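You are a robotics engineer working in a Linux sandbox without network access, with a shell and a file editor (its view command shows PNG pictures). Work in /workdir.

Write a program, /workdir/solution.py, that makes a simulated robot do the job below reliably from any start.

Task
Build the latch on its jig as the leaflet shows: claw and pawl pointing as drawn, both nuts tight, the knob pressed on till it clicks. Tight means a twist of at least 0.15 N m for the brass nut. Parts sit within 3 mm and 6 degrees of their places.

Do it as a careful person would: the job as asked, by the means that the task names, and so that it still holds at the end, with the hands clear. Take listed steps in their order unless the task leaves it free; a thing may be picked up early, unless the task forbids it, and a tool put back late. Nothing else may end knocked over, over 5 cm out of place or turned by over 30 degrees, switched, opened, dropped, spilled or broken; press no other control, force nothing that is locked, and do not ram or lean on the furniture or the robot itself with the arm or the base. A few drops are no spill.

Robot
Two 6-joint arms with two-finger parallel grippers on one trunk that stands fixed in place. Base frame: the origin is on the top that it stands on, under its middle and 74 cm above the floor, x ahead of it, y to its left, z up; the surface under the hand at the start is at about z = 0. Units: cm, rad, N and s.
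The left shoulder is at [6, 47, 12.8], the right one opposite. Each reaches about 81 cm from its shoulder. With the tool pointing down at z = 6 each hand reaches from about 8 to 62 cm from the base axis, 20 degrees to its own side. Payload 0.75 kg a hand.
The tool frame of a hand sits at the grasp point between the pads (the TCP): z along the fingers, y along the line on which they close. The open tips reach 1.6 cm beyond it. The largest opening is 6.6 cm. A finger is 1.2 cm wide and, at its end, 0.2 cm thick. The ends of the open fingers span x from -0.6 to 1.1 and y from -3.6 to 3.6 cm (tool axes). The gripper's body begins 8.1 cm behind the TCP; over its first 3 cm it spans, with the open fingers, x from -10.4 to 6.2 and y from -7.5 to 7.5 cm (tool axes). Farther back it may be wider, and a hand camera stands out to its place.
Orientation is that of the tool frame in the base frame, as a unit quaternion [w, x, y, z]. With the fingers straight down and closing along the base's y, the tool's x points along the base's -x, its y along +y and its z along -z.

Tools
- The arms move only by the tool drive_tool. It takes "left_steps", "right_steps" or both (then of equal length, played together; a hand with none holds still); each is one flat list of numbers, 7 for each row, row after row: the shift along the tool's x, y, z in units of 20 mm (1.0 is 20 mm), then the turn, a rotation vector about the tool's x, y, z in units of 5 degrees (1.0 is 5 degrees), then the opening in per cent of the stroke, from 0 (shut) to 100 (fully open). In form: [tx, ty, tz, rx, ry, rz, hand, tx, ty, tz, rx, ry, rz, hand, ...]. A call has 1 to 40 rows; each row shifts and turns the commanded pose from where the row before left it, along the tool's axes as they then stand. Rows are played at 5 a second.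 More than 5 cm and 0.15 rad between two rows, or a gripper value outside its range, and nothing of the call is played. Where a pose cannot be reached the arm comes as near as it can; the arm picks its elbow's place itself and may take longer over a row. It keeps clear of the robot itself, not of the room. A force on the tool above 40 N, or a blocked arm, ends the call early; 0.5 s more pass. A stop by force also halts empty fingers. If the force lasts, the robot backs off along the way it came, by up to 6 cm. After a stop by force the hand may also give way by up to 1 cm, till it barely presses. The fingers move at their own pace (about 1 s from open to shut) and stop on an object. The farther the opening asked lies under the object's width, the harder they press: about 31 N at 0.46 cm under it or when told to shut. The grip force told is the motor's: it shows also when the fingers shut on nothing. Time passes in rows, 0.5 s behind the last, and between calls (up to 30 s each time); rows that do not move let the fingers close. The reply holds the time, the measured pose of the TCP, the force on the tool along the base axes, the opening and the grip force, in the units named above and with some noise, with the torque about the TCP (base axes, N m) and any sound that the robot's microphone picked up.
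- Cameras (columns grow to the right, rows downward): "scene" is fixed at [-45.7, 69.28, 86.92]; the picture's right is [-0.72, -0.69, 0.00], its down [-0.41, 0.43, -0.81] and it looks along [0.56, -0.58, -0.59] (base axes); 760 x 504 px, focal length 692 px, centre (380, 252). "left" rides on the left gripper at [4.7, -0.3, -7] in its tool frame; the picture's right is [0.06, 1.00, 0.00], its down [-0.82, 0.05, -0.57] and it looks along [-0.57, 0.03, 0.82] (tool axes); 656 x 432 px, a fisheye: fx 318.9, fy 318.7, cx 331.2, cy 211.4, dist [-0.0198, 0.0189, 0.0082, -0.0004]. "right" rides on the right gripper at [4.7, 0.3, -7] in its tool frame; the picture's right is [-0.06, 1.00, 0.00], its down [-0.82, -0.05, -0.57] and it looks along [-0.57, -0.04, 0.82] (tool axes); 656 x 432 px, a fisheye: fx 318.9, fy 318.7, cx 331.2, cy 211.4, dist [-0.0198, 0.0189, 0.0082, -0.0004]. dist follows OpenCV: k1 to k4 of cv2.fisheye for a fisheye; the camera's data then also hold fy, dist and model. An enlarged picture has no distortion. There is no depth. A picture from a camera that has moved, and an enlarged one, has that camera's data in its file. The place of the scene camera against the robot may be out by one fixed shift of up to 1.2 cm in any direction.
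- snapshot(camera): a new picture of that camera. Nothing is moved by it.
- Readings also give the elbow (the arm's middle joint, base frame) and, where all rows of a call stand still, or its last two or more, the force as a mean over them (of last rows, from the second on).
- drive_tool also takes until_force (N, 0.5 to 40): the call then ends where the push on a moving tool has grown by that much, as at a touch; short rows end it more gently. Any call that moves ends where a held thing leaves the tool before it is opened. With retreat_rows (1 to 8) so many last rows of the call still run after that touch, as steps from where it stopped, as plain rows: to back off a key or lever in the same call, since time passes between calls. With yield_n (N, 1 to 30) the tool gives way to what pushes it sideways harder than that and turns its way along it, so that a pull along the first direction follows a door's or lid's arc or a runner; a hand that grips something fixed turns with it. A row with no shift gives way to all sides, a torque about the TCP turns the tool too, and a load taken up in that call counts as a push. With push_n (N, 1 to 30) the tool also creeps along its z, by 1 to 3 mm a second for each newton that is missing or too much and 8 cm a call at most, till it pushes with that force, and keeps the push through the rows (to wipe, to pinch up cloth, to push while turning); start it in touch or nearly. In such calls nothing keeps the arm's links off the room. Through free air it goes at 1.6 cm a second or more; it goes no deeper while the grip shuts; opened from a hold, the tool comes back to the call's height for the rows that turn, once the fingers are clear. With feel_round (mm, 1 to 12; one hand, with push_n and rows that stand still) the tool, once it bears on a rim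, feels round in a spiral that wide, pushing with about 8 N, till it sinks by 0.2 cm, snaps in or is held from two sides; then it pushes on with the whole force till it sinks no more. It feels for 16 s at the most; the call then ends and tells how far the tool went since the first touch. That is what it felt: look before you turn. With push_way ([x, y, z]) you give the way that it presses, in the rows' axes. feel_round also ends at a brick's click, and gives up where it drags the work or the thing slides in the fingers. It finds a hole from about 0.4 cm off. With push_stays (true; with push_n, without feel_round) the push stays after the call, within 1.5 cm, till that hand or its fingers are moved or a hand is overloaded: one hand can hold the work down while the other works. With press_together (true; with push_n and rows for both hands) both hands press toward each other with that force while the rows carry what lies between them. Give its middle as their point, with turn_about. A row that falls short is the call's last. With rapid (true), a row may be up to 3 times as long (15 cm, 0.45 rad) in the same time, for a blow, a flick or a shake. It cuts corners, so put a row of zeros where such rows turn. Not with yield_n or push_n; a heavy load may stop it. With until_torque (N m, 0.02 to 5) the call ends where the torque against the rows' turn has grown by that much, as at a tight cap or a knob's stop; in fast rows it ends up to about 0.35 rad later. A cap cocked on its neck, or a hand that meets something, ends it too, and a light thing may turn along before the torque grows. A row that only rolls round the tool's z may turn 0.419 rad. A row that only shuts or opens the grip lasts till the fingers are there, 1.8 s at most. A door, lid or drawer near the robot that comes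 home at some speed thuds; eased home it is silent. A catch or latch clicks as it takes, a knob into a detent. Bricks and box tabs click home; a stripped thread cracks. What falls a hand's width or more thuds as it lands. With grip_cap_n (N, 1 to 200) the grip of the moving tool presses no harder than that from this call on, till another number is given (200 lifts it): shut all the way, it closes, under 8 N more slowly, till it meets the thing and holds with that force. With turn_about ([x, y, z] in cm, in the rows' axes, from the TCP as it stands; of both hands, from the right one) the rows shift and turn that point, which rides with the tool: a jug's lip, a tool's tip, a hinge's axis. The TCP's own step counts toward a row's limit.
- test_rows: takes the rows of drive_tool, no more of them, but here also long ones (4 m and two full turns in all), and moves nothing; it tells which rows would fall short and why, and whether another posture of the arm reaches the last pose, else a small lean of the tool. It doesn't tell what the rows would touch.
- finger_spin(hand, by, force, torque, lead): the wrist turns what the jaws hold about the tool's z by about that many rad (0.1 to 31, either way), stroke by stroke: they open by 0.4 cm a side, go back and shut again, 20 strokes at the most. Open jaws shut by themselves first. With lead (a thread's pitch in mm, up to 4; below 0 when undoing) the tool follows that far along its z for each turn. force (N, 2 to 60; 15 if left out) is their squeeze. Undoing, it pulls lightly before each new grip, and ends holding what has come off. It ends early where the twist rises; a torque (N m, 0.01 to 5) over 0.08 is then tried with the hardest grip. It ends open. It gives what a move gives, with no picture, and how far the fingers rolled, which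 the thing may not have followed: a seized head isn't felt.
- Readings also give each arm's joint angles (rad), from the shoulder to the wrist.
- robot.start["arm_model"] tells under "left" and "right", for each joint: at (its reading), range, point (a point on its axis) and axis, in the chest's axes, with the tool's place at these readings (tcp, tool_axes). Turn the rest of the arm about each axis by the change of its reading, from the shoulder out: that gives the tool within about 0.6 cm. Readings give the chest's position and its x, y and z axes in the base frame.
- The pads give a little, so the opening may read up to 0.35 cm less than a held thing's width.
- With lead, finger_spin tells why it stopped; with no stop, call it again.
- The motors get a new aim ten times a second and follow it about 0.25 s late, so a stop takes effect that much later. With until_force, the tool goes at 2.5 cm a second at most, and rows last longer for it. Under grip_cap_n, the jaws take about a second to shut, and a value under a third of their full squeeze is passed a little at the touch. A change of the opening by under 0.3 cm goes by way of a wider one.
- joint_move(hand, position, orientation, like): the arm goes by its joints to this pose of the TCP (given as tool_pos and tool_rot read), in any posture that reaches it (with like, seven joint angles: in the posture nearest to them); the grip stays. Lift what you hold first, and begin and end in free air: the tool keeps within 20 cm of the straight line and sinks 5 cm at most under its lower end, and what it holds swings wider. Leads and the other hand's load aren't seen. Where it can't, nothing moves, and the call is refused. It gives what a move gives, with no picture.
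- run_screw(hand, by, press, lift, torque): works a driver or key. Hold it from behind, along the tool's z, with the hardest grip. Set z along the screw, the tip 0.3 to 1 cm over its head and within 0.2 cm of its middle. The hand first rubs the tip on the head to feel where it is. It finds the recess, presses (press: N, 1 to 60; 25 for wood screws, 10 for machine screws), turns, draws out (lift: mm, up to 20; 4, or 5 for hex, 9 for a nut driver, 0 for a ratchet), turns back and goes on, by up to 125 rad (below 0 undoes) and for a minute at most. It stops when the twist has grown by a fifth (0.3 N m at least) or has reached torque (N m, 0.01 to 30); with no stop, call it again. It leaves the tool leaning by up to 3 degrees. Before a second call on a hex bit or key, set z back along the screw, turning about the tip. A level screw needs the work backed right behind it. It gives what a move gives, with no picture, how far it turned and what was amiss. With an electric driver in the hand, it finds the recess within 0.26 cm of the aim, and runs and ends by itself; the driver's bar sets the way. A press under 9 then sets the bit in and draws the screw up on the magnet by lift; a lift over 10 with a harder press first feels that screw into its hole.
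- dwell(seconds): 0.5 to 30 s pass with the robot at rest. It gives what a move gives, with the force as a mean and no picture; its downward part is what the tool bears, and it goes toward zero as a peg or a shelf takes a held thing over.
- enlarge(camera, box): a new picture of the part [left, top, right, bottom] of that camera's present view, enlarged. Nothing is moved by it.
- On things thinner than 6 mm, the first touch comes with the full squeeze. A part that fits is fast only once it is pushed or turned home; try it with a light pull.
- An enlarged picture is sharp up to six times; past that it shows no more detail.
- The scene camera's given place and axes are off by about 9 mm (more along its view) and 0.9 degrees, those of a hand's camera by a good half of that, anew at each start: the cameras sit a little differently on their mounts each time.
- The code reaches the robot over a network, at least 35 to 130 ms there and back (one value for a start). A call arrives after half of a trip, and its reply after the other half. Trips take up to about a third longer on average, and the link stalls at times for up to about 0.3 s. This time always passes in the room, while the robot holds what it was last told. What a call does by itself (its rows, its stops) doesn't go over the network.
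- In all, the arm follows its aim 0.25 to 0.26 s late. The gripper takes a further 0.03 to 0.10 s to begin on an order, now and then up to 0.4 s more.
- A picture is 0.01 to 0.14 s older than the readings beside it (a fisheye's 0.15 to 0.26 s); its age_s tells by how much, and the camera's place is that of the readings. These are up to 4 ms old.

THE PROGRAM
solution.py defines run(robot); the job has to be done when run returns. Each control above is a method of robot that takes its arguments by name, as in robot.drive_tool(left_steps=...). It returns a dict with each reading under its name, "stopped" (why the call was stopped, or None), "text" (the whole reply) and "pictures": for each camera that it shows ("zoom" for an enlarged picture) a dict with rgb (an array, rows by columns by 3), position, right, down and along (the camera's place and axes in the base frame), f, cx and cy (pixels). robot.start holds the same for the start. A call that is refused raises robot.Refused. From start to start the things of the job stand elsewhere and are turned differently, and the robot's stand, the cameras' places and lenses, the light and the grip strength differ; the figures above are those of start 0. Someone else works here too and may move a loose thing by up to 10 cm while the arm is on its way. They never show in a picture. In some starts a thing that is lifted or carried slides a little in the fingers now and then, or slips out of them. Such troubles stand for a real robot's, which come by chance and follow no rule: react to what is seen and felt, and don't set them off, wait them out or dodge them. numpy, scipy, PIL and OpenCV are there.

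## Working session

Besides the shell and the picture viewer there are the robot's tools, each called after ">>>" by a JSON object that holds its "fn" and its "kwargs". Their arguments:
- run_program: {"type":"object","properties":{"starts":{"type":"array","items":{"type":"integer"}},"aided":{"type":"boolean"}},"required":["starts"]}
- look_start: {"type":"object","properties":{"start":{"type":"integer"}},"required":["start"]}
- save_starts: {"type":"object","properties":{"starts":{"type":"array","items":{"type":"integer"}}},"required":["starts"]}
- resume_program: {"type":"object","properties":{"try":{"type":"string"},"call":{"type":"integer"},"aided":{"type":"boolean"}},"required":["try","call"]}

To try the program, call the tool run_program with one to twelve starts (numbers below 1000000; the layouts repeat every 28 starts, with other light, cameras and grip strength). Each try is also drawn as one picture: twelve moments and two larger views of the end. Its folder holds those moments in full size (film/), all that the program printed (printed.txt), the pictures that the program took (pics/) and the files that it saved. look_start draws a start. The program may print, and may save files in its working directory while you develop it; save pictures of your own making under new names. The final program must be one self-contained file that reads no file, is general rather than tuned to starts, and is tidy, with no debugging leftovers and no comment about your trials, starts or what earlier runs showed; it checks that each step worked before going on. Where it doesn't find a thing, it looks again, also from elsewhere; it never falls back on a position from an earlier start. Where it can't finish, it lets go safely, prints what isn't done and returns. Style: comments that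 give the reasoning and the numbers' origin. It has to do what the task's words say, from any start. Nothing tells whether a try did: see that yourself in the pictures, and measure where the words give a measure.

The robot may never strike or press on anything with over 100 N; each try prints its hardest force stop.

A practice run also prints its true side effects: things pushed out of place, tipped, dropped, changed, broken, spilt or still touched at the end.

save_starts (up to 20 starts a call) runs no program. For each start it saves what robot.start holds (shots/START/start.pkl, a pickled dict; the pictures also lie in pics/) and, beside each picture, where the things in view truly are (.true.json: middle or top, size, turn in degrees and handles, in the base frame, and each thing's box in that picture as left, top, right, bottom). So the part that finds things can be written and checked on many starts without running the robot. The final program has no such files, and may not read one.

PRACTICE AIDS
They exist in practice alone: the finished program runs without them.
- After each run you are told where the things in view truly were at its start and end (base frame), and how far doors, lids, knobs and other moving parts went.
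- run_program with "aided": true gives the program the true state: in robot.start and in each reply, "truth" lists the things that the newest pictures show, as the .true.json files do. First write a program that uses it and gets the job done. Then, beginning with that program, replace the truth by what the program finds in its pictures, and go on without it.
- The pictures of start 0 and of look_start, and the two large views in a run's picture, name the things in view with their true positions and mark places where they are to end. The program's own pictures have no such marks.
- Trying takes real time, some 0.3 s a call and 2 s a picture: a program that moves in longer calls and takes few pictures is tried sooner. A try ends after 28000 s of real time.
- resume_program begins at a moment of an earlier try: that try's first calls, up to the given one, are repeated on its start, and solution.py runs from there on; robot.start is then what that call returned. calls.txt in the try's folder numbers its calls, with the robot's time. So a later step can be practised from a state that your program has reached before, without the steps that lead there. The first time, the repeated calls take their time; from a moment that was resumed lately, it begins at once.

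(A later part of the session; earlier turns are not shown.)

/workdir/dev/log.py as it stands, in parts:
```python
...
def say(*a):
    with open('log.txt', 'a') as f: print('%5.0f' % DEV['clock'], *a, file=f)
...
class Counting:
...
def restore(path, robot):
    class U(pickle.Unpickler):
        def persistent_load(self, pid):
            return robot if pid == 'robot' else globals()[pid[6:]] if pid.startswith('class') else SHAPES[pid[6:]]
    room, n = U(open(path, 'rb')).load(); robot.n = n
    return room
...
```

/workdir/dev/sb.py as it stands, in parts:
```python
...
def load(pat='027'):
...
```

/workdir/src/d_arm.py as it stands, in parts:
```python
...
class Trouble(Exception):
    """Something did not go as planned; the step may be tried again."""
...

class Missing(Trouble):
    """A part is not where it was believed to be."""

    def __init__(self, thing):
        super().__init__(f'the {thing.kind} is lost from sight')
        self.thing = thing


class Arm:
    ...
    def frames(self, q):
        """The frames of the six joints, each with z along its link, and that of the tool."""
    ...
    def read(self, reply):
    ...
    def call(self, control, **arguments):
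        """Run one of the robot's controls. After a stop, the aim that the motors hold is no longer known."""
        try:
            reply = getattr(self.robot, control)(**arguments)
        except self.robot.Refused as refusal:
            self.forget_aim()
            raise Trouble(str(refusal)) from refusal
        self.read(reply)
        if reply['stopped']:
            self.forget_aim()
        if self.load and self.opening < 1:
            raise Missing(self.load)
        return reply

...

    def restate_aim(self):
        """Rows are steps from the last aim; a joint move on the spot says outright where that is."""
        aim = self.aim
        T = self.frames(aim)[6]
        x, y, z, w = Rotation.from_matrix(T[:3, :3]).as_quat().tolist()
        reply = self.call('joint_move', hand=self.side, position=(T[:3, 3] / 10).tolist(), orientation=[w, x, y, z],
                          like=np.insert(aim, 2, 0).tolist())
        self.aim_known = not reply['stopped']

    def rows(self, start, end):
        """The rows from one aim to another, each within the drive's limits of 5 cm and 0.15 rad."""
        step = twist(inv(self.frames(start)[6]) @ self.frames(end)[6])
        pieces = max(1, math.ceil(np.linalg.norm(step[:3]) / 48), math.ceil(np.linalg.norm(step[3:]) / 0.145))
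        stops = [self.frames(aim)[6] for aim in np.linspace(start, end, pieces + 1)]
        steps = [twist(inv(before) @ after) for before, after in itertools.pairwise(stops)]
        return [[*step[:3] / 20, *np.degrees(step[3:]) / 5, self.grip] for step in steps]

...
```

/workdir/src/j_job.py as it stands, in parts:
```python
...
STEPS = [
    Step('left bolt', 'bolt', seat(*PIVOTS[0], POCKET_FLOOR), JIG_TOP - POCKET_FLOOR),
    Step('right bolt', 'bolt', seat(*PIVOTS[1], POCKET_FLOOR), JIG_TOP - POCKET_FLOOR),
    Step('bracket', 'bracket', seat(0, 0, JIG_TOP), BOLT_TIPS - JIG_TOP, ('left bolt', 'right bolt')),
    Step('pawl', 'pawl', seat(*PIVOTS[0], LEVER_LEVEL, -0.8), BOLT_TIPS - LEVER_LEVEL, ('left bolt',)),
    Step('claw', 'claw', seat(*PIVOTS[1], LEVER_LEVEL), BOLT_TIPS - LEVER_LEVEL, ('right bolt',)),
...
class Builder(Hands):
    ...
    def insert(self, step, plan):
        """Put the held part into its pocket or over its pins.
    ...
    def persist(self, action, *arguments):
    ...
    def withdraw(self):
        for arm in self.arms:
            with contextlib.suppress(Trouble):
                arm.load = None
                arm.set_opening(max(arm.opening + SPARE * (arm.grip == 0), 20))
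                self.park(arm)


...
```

```bash
cd /workdir; sed -n 195,262p runs/037_start235/log.txt | cut -c1-260; sed -n 296,308p runs/037_start235/calls.txt | cut -c1-300
```

```text
  430 load bracket 2.40 [-0.23  0.09 -0.08] [ 0.16 -0.3  -0.04]
  433 creep 9.50 [1.76 0.62 1.11]
  434 creep 7 [ 0.62 -0.67 -4.26]
  434   v45 r jig ok sup 0.83 shown 0.31 sur 0 [-0.06 -0.14 -0.07] [ 0.    0.05 -0.  ] post 0.81 
  434   v45 r bolt ok sup 0.84 shown 0.14 sur 0 [ 0.03  0.07 -0.66] [-0.01  0.03  0.02] post 0.84 
  434   v45 r bracket ok sup 0.90 shown 0.74 sur 0 [ 0.01  0.04 -0.06] [ 0.24  0.03 -0.09] post 0.90 
  434 load bracket 2.40 [0.04 0.02 0.07] [ 0.01  0.24 -0.01]
  437 creep 5 [ 0.1  -0.8  -2.47]
  437 miss [0.81 0.81]
  438 creep 3.50 [ 0.03 -0.7  -1.99]
  438 miss [0.69 0.69]
  439 creep 2.50 [-0.1  -0.8  -1.17]
  439 miss [0.72 0.74]
  440 down 28.60 [-0.11 -0.81  1.04] [-3.3 -2.  -1.7]
  441 down 26.60 [ 0.54 -0.28  2.01] [-0.4 -1.   0.6]
  442 down 24.10 [0.91 0.34 2.32] [-0.9  0.1 -0.6]
  444 down 21.10 [0.73 0.14 1.21] [1.4 1.5 0.2]
  444   v46 r jig ok sup 0.85 shown 0.35 sur 0 [-0.01 -0.11 -0.15] [ 0.03  0.03 -0.03] post 0.84 
  444   v46 r bracket ok sup 0.91 shown 0.71 sur 0 [ 0.06 -0.13 -0.2 ] [-0.12  0.03  0.04] post 0.90 
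  444 load bracket 2.40 [-0.13  0.14  0.11] [ 0.01 -0.13 -0.  ]
  444 heights [21.95 22.04]
  446 down 15.82 [0.81 0.88 0.59] [0.9 1.  1.3]
  447 down 10.55 [0.08 0.52 1.4 ] [1.7 1.3 1.7]
  449 down 5.27 [0.37 0.48 1.76] [0.7 0.7 0.4]
  450 down 0.00 [ 0.08 -0.13  0.83] [ 1.8  1.  -0.4]
  450   v47 r jig ok sup 0.81 shown 0.38 sur 1 [-0.23  0.07 -0.13] [0.03 0.04 0.04] post 0.84 
  450   v47 r bracket ok sup 0.89 shown 0.70 sur 0 [-0.09  0.15  0.13] [ 0.29  0.13 -0.15] post 0.89 
  450 load bracket 2.40 [ 0.16 -0.13 -0.07] [0.12 0.32 0.05]
  450 heights [1.07 0.72]
  450 before release [-0.09 -0.03  0.9  -0.    0.29 -0.25]
  457   v48 r jig ok sup 0.82 shown 0.39 sur 0 [ 0.09 -0.12 -0.13] [0.02 0.04 0.04] post 0.79 
  457   v48 r bracket ok sup 0.93 shown 0.77 sur 0 [-0.12 -0.3   0.04] [ 0.52  0.51 -0.46] post 0.90 
  457 INSPECT bracket [ 0.17 -0.36] [ 0.41 -0.26] 0.72 -0.41
  457 CHECKPOINT bracket call 293 wall 801 cpu 117 rss 211 MB
  457 PLAN pawl right 0.85 0.00 0.09
  466   v49 r pawl ok sup 0.84 shown 0.86 sur 1 [ 1.61 -0.32 -0.1 ] [-0.   -0.12  0.83] post 0.82 
  466 refound 1.45
  476 creep 28 [ 1.86 -0.59 -0.64]
  477 creep 20 [ 0.87 -0.79 -0.36]
  477   v50 r pawl ok sup 0.83 shown 0.85 sur 1 [ 0.22 -0.29 -0.07] [ 0.04 -0.14 -0.  ] post 0.79 
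  483 creep 13 [ 0.78 -0.83  1.21]
  484   ! call 304 drive_tool None | right hand out of reach, approached as far as the arm can: row 2 (row 2: the arm would meet the robot's body; short by 0.3 cm and 0.0 rad) / right joints allow a turn about the tool's z of: [1.92, -1.745]
  484 RECOVER Trouble('the right arm fell short')
  484   ! REFUSED joint_move it found no way there; nothing moved
  484   ! REFUSED joint_move it found no way there; nothing moved
  484   ! REFUSED joint_move it found no way there; nothing moved
  484 PLAN pawl right 3.26 1.78 0.09
  484   ! REFUSED joint_move it found no way there; nothing moved
  484 RECOVER Trouble('it found no way there; nothing moved')
  484   ! REFUSED joint_move it found no way there; nothing moved
  484   ! REFUSED joint_move it found no way there; nothing moved
  484   ! REFUSED joint_move it found no way there; nothing moved
  484 PLAN pawl right 3.26 1.78 0.09
  484   ! REFUSED joint_move it found no way there; nothing moved
  484 RECOVER Trouble('it found no way there; nothing moved')
  484   ! REFUSED joint_move it found no way there; nothing moved
  484   ! REFUSED joint_move it found no way there; nothing moved
  484   ! REFUSED joint_move it found no way there; nothing moved
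  484 PLAN pawl right 3.26 1.78 0.09
  484   ! REFUSED joint_move it found no way there; nothing moved
  484 RECOVER Trouble('it found no way there; nothing moved')
  484   ! REFUSED joint_move it found no way there; nothing moved
  484   ! REFUSED joint_move it found no way there; nothing moved
  484   ! REFUSED joint_move it found no way there; nothing moved
  484 PLAN pawl right 3.26 1.78 0.09
  484   ! REFUSED joint_move it found no way there; nothing moved
  484 RECOVER Trouble('it found no way there; nothing moved')
  484   ! REFUSED joint_move it found no way there; nothing moved
296 458.7 s test_rows
297 464.1 s drive_tool
298 465.9 s drive_tool
299 466.0 s enlarge
300 475.9 s drive_tool
301 477.4 s drive_tool
302 477.5 s enlarge
303 482.6 s drive_tool
304 483.6 s drive_tool
305 484.0 s test_rows
306 484.1 s test_rows
307 484.2 s test_rows
308 484.3 s test_rows
```

```bash
cd /workdir; python3 - <<'E'
import pickle, numpy as np
np.set_printoptions(precision=2, suppress=True, linewidth=170)
M = pickle.load(open('runs/037_start235/moves.pkl','rb'))
for m in M[-14:]:
    print(m[0], m[1], m[2], m[3], 'aim', m[4], 'wanted', m[5], 'q', m[6], m[12], m[13], m[14], m[16])
E
```

```text
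right 443.5 2 1 aim [0.73 0.72 1.03 0.39 1.54 2.32] wanted [0.73 0.73 1.04 0.39 1.54 2.32] q [0.73 0.73 1.03 0.38 1.54 2.32] bracket True lower [386.52 -75.04  72.48]
right 446.0 3 1 aim [0.73 0.72 1.04 0.39 1.52 2.31] wanted [0.73 0.73 1.05 0.39 1.52 2.31] q [0.73 0.73 1.04 0.39 1.52 2.31] bracket True lower [386.49 -74.3   66.73]
right 447.4 3 1 aim [0.73 0.73 1.05 0.4  1.51 2.31] wanted [0.73 0.74 1.06 0.39 1.51 2.31] q [0.73 0.73 1.06 0.39 1.51 2.3 ] bracket True lower [385.76 -74.69  62.24]
right 448.8 3 1 aim [0.73 0.73 1.06 0.4  1.49 2.31] wanted [0.73 0.74 1.07 0.39 1.49 2.3 ] q [0.73 0.74 1.06 0.39 1.5  2.3 ] bracket True lower [386.05 -74.7   57.35]
right 450.2 3 1 aim [0.73 0.74 1.07 0.4  1.48 2.3 ] wanted [0.73 0.75 1.07 0.39 1.48 2.29] q [0.73 0.74 1.08 0.39 1.48 2.3 ] bracket True lower [385.73 -75.29  51.16]
right 454.3 0 3 aim [0.73 0.74 1.07 0.4  1.48 2.3 ] wanted [0.73 0.75 1.07 0.39 1.48 2.29] q [0.73 0.75 1.08 0.39 1.49 2.3 ] None True set_opening [383.95 -75.74  48.85]
right 456.7 7 2 aim [0.7  0.74 0.94 0.39 1.61 2.33] wanted [0.7  0.75 0.96 0.39 1.61 2.32] q [0.71 0.75 0.96 0.39 1.61 2.32] None True back_out [396.97 -81.69  83.41]
right 464.1 21 2 aim [ 0.09 -0.54  2.65 -0.    1.01  1.18] wanted [ 0.09 -0.53  2.65 -0.    1.01  1.17] q [ 0.08 -0.52  2.64 -0.    1.    1.17] None True travel [ 217.12 -456.8    61.05]
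right 465.9 0 3 aim [ 0.09 -0.54  2.65 -0.    1.01  1.18] wanted [ 0.09 -0.53  2.65 -0.    1.01  1.17] q [ 0.08 -0.52  2.64 -0.    1.    1.17] None True set_opening [ 217.02 -456.81   60.76]
right 475.9 5 1 aim [ 0.09 -0.48  2.69 -0.    0.92  1.16] wanted [ 0.09 -0.48  2.69 -0.    0.92  1.15] q [ 0.08 -0.46  2.68 -0.    0.91  1.16] None True creep [ 217.05 -456.71   43.03]
right 477.4 3 1 aim [ 0.09 -0.46  2.71 -0.    0.88  1.16] wanted [ 0.09 -0.45  2.7  -0.    0.87  1.15] q [ 0.08 -0.45  2.7  -0.    0.87  1.14] None True creep [ 216.03 -456.92   35.31]
right 482.6 2 1 aim [ 0.09 -0.44  2.72 -0.    0.84  1.16] wanted [ 0.09 -0.43  2.72 -0.    0.83  1.15] q [ 0.08 -0.43  2.71 -0.    0.84  1.14] None True creep [ 215.99 -457.18   29.89]
right 483.6 2 1 aim [ 0.1  -0.44  2.71  0.    0.84  1.16] wanted [ 0.08 -0.42  2.71 -0.    0.84  1.15] q [ 0.08 -0.42  2.71 -0.    0.84  1.15] None False creep [ 216.39 -456.88   29.29]
left 491.6 0 3 aim [-0.   -0.34  2.02 -0.    1.3   0.  ] wanted [ 0.   -0.32  2.02  0.    1.29  0.  ] q [ 0.   -0.34  2.03 -0.    1.3   0.01] None True set_opening [335.75 470.53 195.15]
```

```bash
cd /workdir; python3 - <<'E'
p='src/d_arm.py'
s=open(p).read()
s=s.replace('''class Missing(Trouble):
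''','''class Refusal(Trouble):
    """The robot would not begin a move."""


class Missing(Trouble):
''',1)
s=s.replace("raise Trouble(str(refusal)) from refusal","raise Refusal(str(refusal)) from refusal")
old=s[s.index('    def restate_aim(self):'):s.index('    def rows(self, start, end):')]
new='''    def restate_aim(self):
        """Rows are steps from the last aim; a joint move on the spot says outright where that is.

        Right by the robot's body that is refused. Rows can still lead away from there, if a few mm off.
        """
        T = self.frames(self.aim)[6]
        x, y, z, w = Rotation.from_matrix(T[:3, :3]).as_quat().tolist()
        with contextlib.suppress(Refusal):
            reply = self.call('joint_move', hand=self.side, position=(T[:3, 3] / 10).tolist(),
                              orientation=[w, x, y, z], like=np.insert(self.aim, 2, 0).tolist())
            self.aim_known = not reply['stopped']

'''
s=s.replace(old,new)
open(p,'w').write(s)
E
cat > dev/r4.py <<'E'

def run(robot):
    import traceback, re
    r = Counting(robot)
    b = restore('/workdir/runs/037_start235/cp_bracket.pkl', r)
    try:
        b.persist(b.fit, STEPS[3])
        b.persist(b.straighten, STEPS[3])
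        b.withdraw()
    except Exception as e:
        say(traceback.format_exc()); print(repr(e))
E
./mk.sh dev/log.py dev/r4.py; cat src/a_geom.py src/b_shapes.py
```

```text
2383 solution.py
import contextlib
import functools
import itertools
import math
from typing import NamedTuple

import cv2
import numpy as np
from scipy.linalg import block_diag
from scipy.spatial import ConvexHull
from scipy.spatial.distance import cdist
from scipy.spatial.transform import Rotation


# ----------------------------------------------------------------------------------------------
# Poses. Lengths are in mm, poses are 4 x 4 matrices, and angles are in degrees unless noted.
# ----------------------------------------------------------------------------------------------
UP = np.array([0.0, 0.0, 1.0])


def pose(p=(0, 0, 0), R=None):
    T = np.eye(4)
    T[:3, 3] = p
    if R is not None:
        T[:3, :3] = R
    return T


def turn(axis, degrees):
    i, j = {'x': (1, 2), 'y': (2, 0), 'z': (0, 1)}[axis]
    T = np.eye(4)
    T[i, i] = T[j, j] = math.cos(math.radians(degrees))
    T[j, i] = math.sin(math.radians(degrees))
    T[i, j] = -T[j, i]
    return T


def shift(x, y, z):
    return pose((x, y, z))


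def inv(T):
    return pose(-T[:3, :3].T @ T[:3, 3], T[:3, :3].T)


def apply(T, points):
    return np.asarray(points, float) @ T[:3, :3].T + T[:3, 3]


def apart(A, B, points):
    """How far each of these points of a body lies, at pose A, from where it lies at pose B."""
    return apply(A, points) - apply(B, points)


def twist(T):
    """The shift (mm) and the rotation vector (rad) of a pose."""
    return np.r_[T[:3, 3], Rotation.from_matrix(T[:3, :3]).as_rotvec()]


def untwist(v):
    return pose(v[:3], Rotation.from_rotvec(v[3:]).as_matrix())


def blend(A, B, mm, degrees=3.0):
    """Poses on the straight way from A (left out) to B, in steps of at most that size."""
    way = twist(inv(A) @ B)
    count = max(math.ceil(np.linalg.norm(way[:3]) / mm), math.ceil(np.degrees(np.linalg.norm(way[3:])) / degrees), 1)
    return [A @ untwist(way * (i + 1) / count) for i in range(count)]


def raised(T, mm):
    return shift(0, 0, mm) @ T


def unit(v):
    return v / (np.linalg.norm(v, axis=-1, keepdims=True) + 1e-12)


def cross(a, b):
    a, b = np.asarray(a), np.asarray(b)
    return a[..., [1, 2, 0]] * b[..., [2, 0, 1]] - a[..., [2, 0, 1]] * b[..., [1, 2, 0]]


def yaw_of(T):
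    return np.degrees(np.arctan2(T[1, 0] - T[0, 1], T[0, 0] + T[1, 1]))


def tilt_of(T):
    return np.degrees(np.arccos(np.clip(T[2, 2], -1, 1)))


def wrap(angle, period=360.0):
    return (angle + period / 2) % period - period / 2


def adjoint(T):
    """Carries a small twist from the frame T into the frame that T is given in."""
    R, p = T[:3, :3], T[:3, 3]
    return np.block([[R, cross(p, R.T).T], [np.zeros((3, 3)), R]])


# ----------------------------------------------------------------------------------------------
# Shapes: stacks of rings, kept as edges (to be found in pictures) and triangles (which hide them).
# ----------------------------------------------------------------------------------------------
class Shape:
    def __init__(self, edges, sides, weight, triangles, normals):
        self.edges = edges          # (n, 2, 3) end points
        self.sides = sides          # (n, 2, 3) normals of the two faces that meet there
        self.weight = weight        # (n, 2) trust in the edge as an outline and as a crease
        self.triangles = triangles  # (m, 3, 3)
        self.normals = normals      # (m, 3) outward; a triangle wound against it is a hole

    def __add__(self, other):
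        return Shape(*(np.concatenate(pair) for pair in zip(vars(self).values(), vars(other).values())))

    def at(self, T):
        R = T[:3, :3]
        return Shape(apply(T, self.edges), self.sides @ R.T, self.weight,
                     apply(T, self.triangles), self.normals @ R.T)

    def trusted(self, factor):
        return Shape(self.edges, self.sides, self.weight * factor, self.triangles, self.normals)

    def corners(self):
        return self.edges.reshape(-1, 3)

    def middle(self):
        return (self.corners().min(0) + self.corners().max(0)) / 2

    def radius(self):
        return np.linalg.norm(self.corners() - self.middle(), axis=1).max()

    def dots(self, spacing):
        """Points along the edges, about so far apart."""
        counts = (np.linalg.norm(self.edges[:, 1] - self.edges[:, 0], axis=1) / spacing).astype(int) + 2
        points = np.concatenate([np.linspace(a, b, n) for (a, b), n in zip(self.edges, counts)])
        return points[np.unique(np.round(points / spacing), axis=0, return_index=True)[1]]

    def grounded(self, T):
        """That pose, raised or lowered till the shape touches the table."""
        return raised(T, -apply(T, self.corners())[:, 2].min())

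    def resting(self, T):
        """The pose in which the shape comes to rest on the table if it is let go at T."""
        volumes = np.linalg.det(self.triangles)
        centre = volumes @ self.triangles.sum(1) / (4 * volumes.sum())
        planes, down = ConvexHull(self.corners() - centre).equations, -T[2, :3]
        for _ in range(8):  # it tips onto the face of its hull that its weight points through
            down = planes[(planes[:, :3] @ down / -planes[:, 3]).argmax(), :3]
        pivot = min(apply(T, self.corners()), key=lambda corner: corner[2])
        tipping = Rotation.align_vectors([-UP], [T[:3, :3] @ down])[0].as_matrix()
        return self.grounded(pose(pivot, tipping) @ shift(*-pivot) @ T)


def loft(outlines, heights, crease=0.3):
    """The solid through outlines of equally many corners, lowest first; clockwise ones make a hole."""
    ring = np.array([np.c_[o, np.full(len(o), z)] for o, z in zip(outlines, heights)], float)
    ahead = np.roll(ring, -1, axis=1)
    wall = unit(cross(ahead[1:] - ring[:-1], ring[1:] - ahead[:-1]))
    lid = np.broadcast_to(UP, (1,) + ring.shape[1:])
    faces = np.concatenate([-lid, wall, lid])

    def join(*columns):
        return np.stack(columns, axis=2).reshape(-1, len(columns), 3)

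    edges = np.concatenate([join(ring, ahead), join(ring[:-1], ring[1:])])
    sides = np.concatenate([join(faces[:-1], faces[1:]), join(np.roll(wall, 1, axis=1), wall)])
    sharp = (sides[:, 0] * sides[:, 1]).sum(1) < 0.85
    ends, next_ends = ring[[0, -1]], ahead[[0, -1]]
    triangles = np.concatenate([
        join(ring[:-1], ahead[:-1], ahead[1:]), join(ring[:-1], ahead[1:], ring[1:]),
        join(ends[:1] * UP, next_ends[:1], ends[:1]), join(ends[1:] * UP, ends[1:], next_ends[1:])])
    normals = np.concatenate([wall, wall, -lid, lid]).reshape(-1, 3)
    return Shape(edges, sides, np.c_[np.ones(len(edges)), crease * sharp], triangles, normals)


def inset(outline, by):
    along = unit(np.roll(outline, -1, axis=0) - outline)
    left = along[:, ::-1] * [-1, 1]
    before = np.roll(left, 1, axis=0)
    return outline + by * (left + before) / (1 + (left * before).sum(1, keepdims=True))


def plate(outline, z0, z1, bevel=0.0, holes=(), crease=0.3):
    shape = None
    for o in [np.array(outline, float)] + [h[::-1] for h in holes]:
        if bevel:
            part = loft([inset(o, bevel), o, o, inset(o, bevel)], [z0, z0 + bevel, z1 - bevel, z1], crease)
        else:
            part = loft([o, o], [z0, z1], crease)
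        shape = part if shape is None else shape + part
    return shape


def circle(x, y, radius, corners=24, first=0.0):
    a = np.radians(first) + np.arange(corners) * 2 * np.pi / corners
    return np.c_[x + radius * np.cos(a), y + radius * np.sin(a)]


def box(x0, x1, y0, y1):
    return np.array([(x0, y0), (x1, y0), (x1, y1), (x0, y1)], float)


def turned(profile, x=0.0, y=0.0, corners=32, bore=False, crease=0.3):
    """A solid of revolution (or a bore) from (radius, height) pairs."""
    return loft([circle(x, y, r, corners)[::-1 if bore else 1] for r, _ in profile], [z for _, z in profile], crease)


def hidden(points, shape):
    """Which points are covered by the shape; both are given in the camera's frame."""
    corners = shape.triangles.reshape(-1, 3)
    if not len(points) or corners[:, 2].min() > points[:, 2].max():
        return np.zeros(len(points), bool)
    if corners[:, 2].min() > 1:
        rays, own = points[:, :2] / points[:, 2:], corners[:, :2] / corners[:, 2:]
        if (rays.min(0) > own.max(0)).any() or (rays.max(0) < own.min(0)).any():
            return np.zeros(len(points), bool)
    a, b, c = shape.triangles.transpose(1, 0, 2)
    depth = (shape.normals * a).sum(1)
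    front = depth < 0
    a, b, c, normals, depth = a[front], b[front], c[front], shape.normals[front], depth[front]
    winding = np.sign((cross(b - a, c - a) * normals).sum(1)).astype(np.float32)
    # The points are drawn 0.4 mm towards the camera, so that their own faces do not hide them.
    p = (points - 0.4 * unit(points)).astype(np.float32)
    hit = p @ normals.T.astype(np.float32) < depth - 0.05
    for u, v in ((a, b), (b, c), (c, a)):
        hit &= p @ (cross(u, v) * winding[:, None]).T.astype(np.float32) < 0
    return hit @ winding > 0.5


# ----------------------------------------------------------------------------------------------
# The things of the job. The sizes were measured in hand-camera pictures from several sides.
# Every part is drawn as it lies in the leaflet's view from above: x to the right, y to the back.
# ----------------------------------------------------------------------------------------------
PIVOTS = np.array([(-34.05, -3.5), (34.05, 3.5)])  # the pawl's bolt and the claw's bolt
POCKET_FLOOR, JIG_TOP = 22.0, 30.4
HEAD, SHOULDER, BOLT_LENGTH = 8.0, 19.7, 37.0
SHEET, LEVER, STRAP = 2.9, 8.4, 4.0  # thickness of the bracket, of pawl and claw, of the strap
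PIN, PIN_TOP = (-18.4, 28.3), 20.2
NUT_HEIGHT, KNOB_HEIGHT = 15.9, 26.0
FLANGE = shift(0, 53.6, 0) @ turn('x', 66.3)  # x along the flange, y up its outer face, z into it
HOOK = shift(42.5, 8.6, 0) @ turn('z', 107.5) @ turn('x', 102)  # likewise, for the bracket's spring hook
REST_HEIGHT = 12.0
TIP = 14.5  # how far the fingers' ends lie beyond the TCP


def jig_shape():
    corners = ((51.2, -21.6, -90), (51.2, 42.4, 0), (-51.2, 42.4, 90), (-51.2, -21.6, 180))
    top = np.concatenate([circle(x, y, 3.7, 12, first)[:4] for x, y, first in corners])
    base = plate(box(-74.7, 74.7, -49.2, 49.9), -0.2, 10.7, 0.9)
    base.weight[base.edges[:, :, 2].max(1) < 2] *= 0.3  # its foot is lost in its own shadow
    shape = base + plate(box(-54.9, 54.9, -25.4, 46.1), 10.7, POCKET_FLOOR).trusted(0.4)
    shape += plate(top, POCKET_FLOOR, JIG_TOP, 0, [circle(x, y, 11.8, 6) for x, y in PIVOTS], crease=0.5)
    shape += plate(box(-43.15, 37.15, -46.8, -30.7), 10.7, 10.71, crease=1.0)  # the label
    for x in (-66.15, 66.15):
        for y in (-39.65, 40.25):
            shape += turned([(5.2, 10.7), (5.2, 14.8), (4.6, 15.4)], x, y, 16).trusted(0.3)
    return shape


def bracket_shape():
    outline = [(-49.6, 52.0), (-46.8, 44.3), (-47.9, 37.4), (-52.9, 32.3), (-59.8, 30.3), (-65.9, 30.3),
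               (-65.8, 24.3), (-46.9, -14.4), (-41.9, -18.5), (20.0, -51.4), (26.0, -51.6), (26.9, -48.7),
               (21.9, -40.8), (22.8, -32.6), (30.0, -27.5), (39.0, -30.3), (46.3, -40.6), (52.2, -43.5),
               (59.0, -41.4), (58.8, -33.5), (30.1, 52.2)]
    holes = [circle(*PIVOTS[0], 6.84), circle(*PIVOTS[1], 5.9), circle(-28.9, 19.5, 3.15, 16),
             circle(-18.8, 4.4, 3.15, 16), circle(50.1, -34.5, 4.1, 16)]
    hook = [(-0.5, 1.2), (13.4, 1.2), (13.4, 11.3), (5.6, 11.3), (5.6, 16.2), (8.1, 16.2), (8.1, 20), (-0.5, 20)]
    return (plate(outline, 0, SHEET, 0.35, holes)
            + plate(box(-49.9, 29.7, 1, 18.9), 0, 2.4, 0.3).at(FLANGE).trusted(0.6)
            + plate(hook, 0, 2.3, 0.3).at(HOOK).trusted(0.3))


def pawl_shape():
    outline = [(-25.4, 22.3), (-10.7, -1.2), (-8.3, -6.7), (-3.6, -10.0), (2.2, -10.4), (45.3, -2.1),
               (45.0, 3.7), (7.3, 11.1), (-11.2, 33.3), (-19.2, 37.2), (-26.9, 31.3)]
    return (plate(outline, 0, LEVER, 0.55, [circle(0, 0, 5.8)], crease=0.6)
            + turned([(2.95, LEVER), (2.95, PIN_TOP - 0.9), (2.05, PIN_TOP)], *PIN, corners=20, crease=0.6))


def claw_shape():
    outline = [(-20, -2), (-15, -7), (-17, -29), (-13, -43), (-8, -43), (-7, -20), (-2, -15.5), (6, -15.5),
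               (11, -20), (11, -38), (15.9, -38), (18, -17), (8.1, -1.5), (7.6, 3.1), (4.9, 6.6), (0.6, 8.2),
               (-2.9, 7.5), (-5.7, 5.7), (-6.9, 4), (-21, 4)]
    return plate(outline, 0, LEVER, 0.55, [circle(0, 0, 5.8)])


def strap_shape():
    half = np.linalg.norm(PIVOTS[1])
    outline = np.r_[circle(half, 0, 9.5, 12, -90)[:7], circle(-half, 0, 9.5, 12, 90)[:7]]
    return plate(outline, 0, STRAP, 0.55, [circle(-half, 0, 4.5), circle(half, 0, 4.5)])


def rest_shape(length):
    """Two bars and the low link between them, on which the bracket or the strap lies ready."""
    return (plate(box(-30, -20, -length / 2, length / 2), 0, REST_HEIGHT, 0.4)
            + plate(box(20, 30, -length / 2, length / 2), 0, REST_HEIGHT, 0.4)
            + plate(box(-20, 20, -5, 5), 0, 6, 0.4).trusted(0.3))


def leaflet_shape():
    """The A3 board with its nine printed frames, leaning back from its foot. Unseen ribs make its face an obstacle."""
    frames = [plate(box(x, x + 134.4, y, y + 86.4), -0.3, 0.1, crease=0.5).trusted(0.5)
              for x in (-201.6, -67.2, 67.2) for y in (8, 94.4, 180.8)]
    ribs = [plate(box(-200, 200, y, y + 27), -1.5, -1).trusted(0) for y in range(27, 270, 54)]
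    board = plate(box(-210, 210, 0, 297), -2, 0, crease=1.0)
    return sum(frames + ribs, board).at(shift(0, 0, 9.5) @ turn('x', 59.8))


def fingers_shape(opening, slack=0.0):
    """Both fingers in the tool's frame, each grown by slack. Only their wedges are true to size."""
    wedge = [(-26, -15.85, 16.95, 3.95, 19.0), (TIP, -1.2, 8.8, -0.15, 1.55)]  # z, x from, to, y from, to
    root = [(-62, -18, 22, 7.5, 27), (-54, -24, 29, 7, 27), (-46, -23, 30, 6, 26), (-38, -20, 21, 5.2, 23), wedge[0]]
    fingers = []
    for side, (levels, trust) in itertools.product((1, -1), ((wedge, 1), (root, 0))):
        outlines = [box(x0 - slack, x1 + slack, *sorted(side * (opening / 2 + y) for y in (y0 - slack, y1 + slack)))
                    for _, x0, x1, y0, y1 in levels]
        fingers.append(loft(outlines, [level[0] + slack for level in levels], 0.5).trusted(trust))
    shape = sum(fingers[1:], fingers[0])
    shape.weight[shape.edges[:, :, 2].max(1) < -20] = 0
    return shape


SHAPES = {
    'leaflet': leaflet_shape(), 'bracket rest': rest_shape(60), 'strap rest': rest_shape(40),
    'jig': jig_shape(), 'bracket': bracket_shape(), 'pawl': pawl_shape(), 'claw': claw_shape(), 'strap': strap_shape(),
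    'bolt': plate(circle(0, 0, 10.97, 6), 0, HEAD, 0.55, crease=0.6) + turned(
        [(5.38, HEAD), (5.38, SHOULDER - 1.35), (3.97, SHOULDER), (3.97, BOLT_LENGTH - 1.1), (2.87, BOLT_LENGTH)],
        crease=0.6),
    'nut': turned([(9.4, 0), (10.25, 1), (10.25, NUT_HEIGHT - 1), (9.4, NUT_HEIGHT)], crease=0.5) + turned(
        [(5.1, 0), (4.4, 0.7), (4.4, NUT_HEIGHT - 0.7), (5.1, NUT_HEIGHT)], bore=True, crease=0.5),
    'knob': turned([(7.35, 0), (7.95, 0.6), (7.95, 14), (9.17, 18.2), (9.17, 23), (7, KNOB_HEIGHT)]),
}
```

>>> {"fn": "resume_program", "kwargs": {"try": "037_start235", "call": 293}}

```text
start 235: the program ran to its end; ended at 605 s after 70 calls; force stops 0; side effects: none; picture: runs/038_start235/film.png
truly, at the start (base frame, cm): latch bracket middle [22.0, 23.6, 1.6], turned -26.0 degrees; pivot bolt middle [12.7, -10.2, 1.8], turned -31.0 degrees; pivot bolt middle [39.1, 10.2, 1.8], turned -111.0 degrees; forked claw middle [44.4, -47.1, 0.4], turned 150.0 degrees; latch pawl middle [23.5, -45.6, 1.0], turned -6.0 degrees; cover strap middle [44.8, -34.7, 1.4], turned -112.0 degrees; brass nut middle [18.3, -1.5, 0.8], turned 64.0 degrees; brass nut middle [19.8, -11.1, 0.8], turned 97.0 degrees; release knob middle [31.6, -29.9, 1.3], turned -91.0 degrees; strap rest middle [44.8, -34.7, 0.6], turned -112.0 degrees; leaflet middle [56.2, -3.1, 13.3], turned -91.0 degrees; bracket rest middle [29.6, 26.1, 0.6], turned -66.0 degrees
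truly, at the end (base frame, cm): latch bracket middle [33.5, -6.9, 4.1], turned -90.0 degrees; pivot bolt middle [9.1, -7.1, 0.7], turned -139.0 degrees; pivot bolt middle [33.3, -10.7, 4.0], turned 151.0 degrees; forked claw middle [44.4, -47.1, 0.4], turned 150.0 degrees; latch pawl middle [34.0, -4.9, 4.3], turned -90.0 degrees; cover strap middle [44.8, -34.7, 1.4], turned -112.0 degrees; brass nut middle [18.3, -1.5, 0.8], turned 64.0 degrees; brass nut middle [12.2, -15.8, 0.8], turned 94.0 degrees; release knob middle [31.6, -29.9, 1.3], turned -91.0 degrees; strap rest middle [44.8, -34.7, 0.6], turned -112.0 degrees; bracket rest middle [29.6, 26.1, 0.6], turned -66.0 degrees
```

```bash
cd /workdir; head -50 runs/038_start235/log.txt | cut -c1-220
```

```text
    0 PLAN pawl right 0.85 0.00 0.09
  463   v1 r pawl ok sup 0.85 shown 0.86 sur 1 [ 1.71 -0.37 -0.12] [-0.02 -0.11  0.88] post 0.84 
  463 refound 1.56
  476 creep 28 [ 1.83 -0.68 -1.13]
  477 creep 20 [ 1.08 -1.09 -0.16]
  477   v2 r pawl ok sup 0.84 shown 0.85 sur 0 [ 0.1  -0.16 -0.1 ] [-0.   -0.13  0.01] post 0.81 
  483 creep 13 [ 0.84 -0.59  2.96]
  484   ! call 304 drive_tool None | right hand out of reach, approached as far as the arm can: row 1 (row 1: the arm would meet the robot's body; short by 0.4 cm and 0.0 rad) / right joints allow a turn about the tool's
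  484 RECOVER Trouble('the right arm fell short')
  484   ! REFUSED joint_move it found no way there; nothing moved
  486 PLAN pawl right 1.24 0.44 0.09
  492   v3 r pawl ok sup 0.89 shown 0.82 sur 0 [-0.3   0.38 -0.14] [-0.02  0.    0.26] post 0.88 
  492 refound 0.38
  496 creep 28 [-0.47  1.23  0.86]
  498 creep 20 [-0.3   0.63  0.19]
  498   v4 r pawl ok sup 0.89 shown 0.82 sur 0 [ 0.08 -0.1  -0.04] [-0.04 -0.02 -0.11] post 0.88 
  501 creep 13 [-0.1   0.14  0.28]
  502 creep 8 [-0.42  0.12  0.13]
  504 creep 4 [-0.05 -0.25 -0.7 ]
  506 grip pawl 20.70 20.50 [ 1.23 -1.23 -0.45  0.01  0.01 -0.  ]
  509   v5 r pawl ok sup 0.89 shown 0.68 sur 1 [-0.81 -0.4  -0.3 ] [-0.41 -0.19  0.91] post 0.87 
  509 load pawl 20.70 [ 0.02 -0.9   0.23] [ 0.36 -0.45 -0.83]
  524   v6 r jig ok sup 0.93 shown 0.23 sur 1 [0.4  0.12 0.85] [ 0.05  0.   -0.15] post 0.93 
  524 STRAYED pawl 0.80 0.87
  524   v6 r pawl ok sup 0.87 shown 0.66 sur 1 [-0.21 -0.11  0.32] [-2.26 -1.85 -0.22] post 0.86 
  524 load pawl 20.40 [-0.11 -0.04 -0.44] [-2.8   0.2  -0.82]
  529 creep 9.50 [-0.93 -0.6  -1.02]
  530 creep 7 [-1.17 -0.51 -1.78]
  530   v7 r jig ok sup 0.92 shown 0.20 sur 0 [0.03 0.14 0.33] [ 0.02  0.03 -0.02] post 0.91 
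  530   v7 r bolt NO sup 0.54 shown 0.10 sur 0 [ 0.06 -0.02 -0.12] [ 0.01  0.06 -0.  ]  
  530   v7 r pawl ok sup 0.87 shown 0.67 sur 0 [-0.06 -0.    0.05] [-0.1  -0.03 -0.02] post 0.86 
  530 load pawl 20.40 [-0.02 -0.03 -0.07] [-0.11 -0.03 -0.01]
  535 creep 5 [-2.08 -0.99 -1.14]
  535 miss [2.31]
  536 creep 3.50 [-1.22 -1.64 -1.06]
  536 miss [2.05]
  537 creep 2.50 [-0.7  -0.91 -0.35]
  537 miss [1.14]
  538 down 25.70 [ 1.89 -0.52  1.81] [-0.1 -1.7  1.8]
  539 down 23.70 [ 1.99 -0.03  2.11] [-1.3 -1.6  0.3]
  541 down 21.20 [2.37 1.27 3.22] [0.6 1.  2.9]
  542   v8 r jig ok sup 0.90 shown 0.18 sur 1 [0.1  0.08 0.42] [ 0.01  0.   -0.06] post 0.89 
  542   v8 r pawl ok sup 0.84 shown 0.66 sur 0 [-0.    0.18  0.16] [-0.03  0.07 -0.03] post 0.85 
  542 load pawl 20.40 [ 0.1  -0.14 -0.05] [ 0.   -0.07  0.03]
  542 heights [25.53]
  551 creep 9.50 [3.11 2.25 2.63]
  552 creep 7 [1.76 0.44 0.5 ]
  552   v9 r jig ok sup 0.94 shown 0.18 sur 0 [-0.03 -0.   -0.26] [-0.01 -0.02 -0.01] post 0.93 
  552   v9 r bolt NO sup 0.31 shown 0.16 sur 0 [-0.01  0.01  0.15] [-0.   -0.03 -0.  ]  
  552   v9 r pawl ok sup 0.78 shown 0.66 sur 0 [-0.04  0.14  0.11] [ 0.03 -0.1  -0.01] post 0.80 
```

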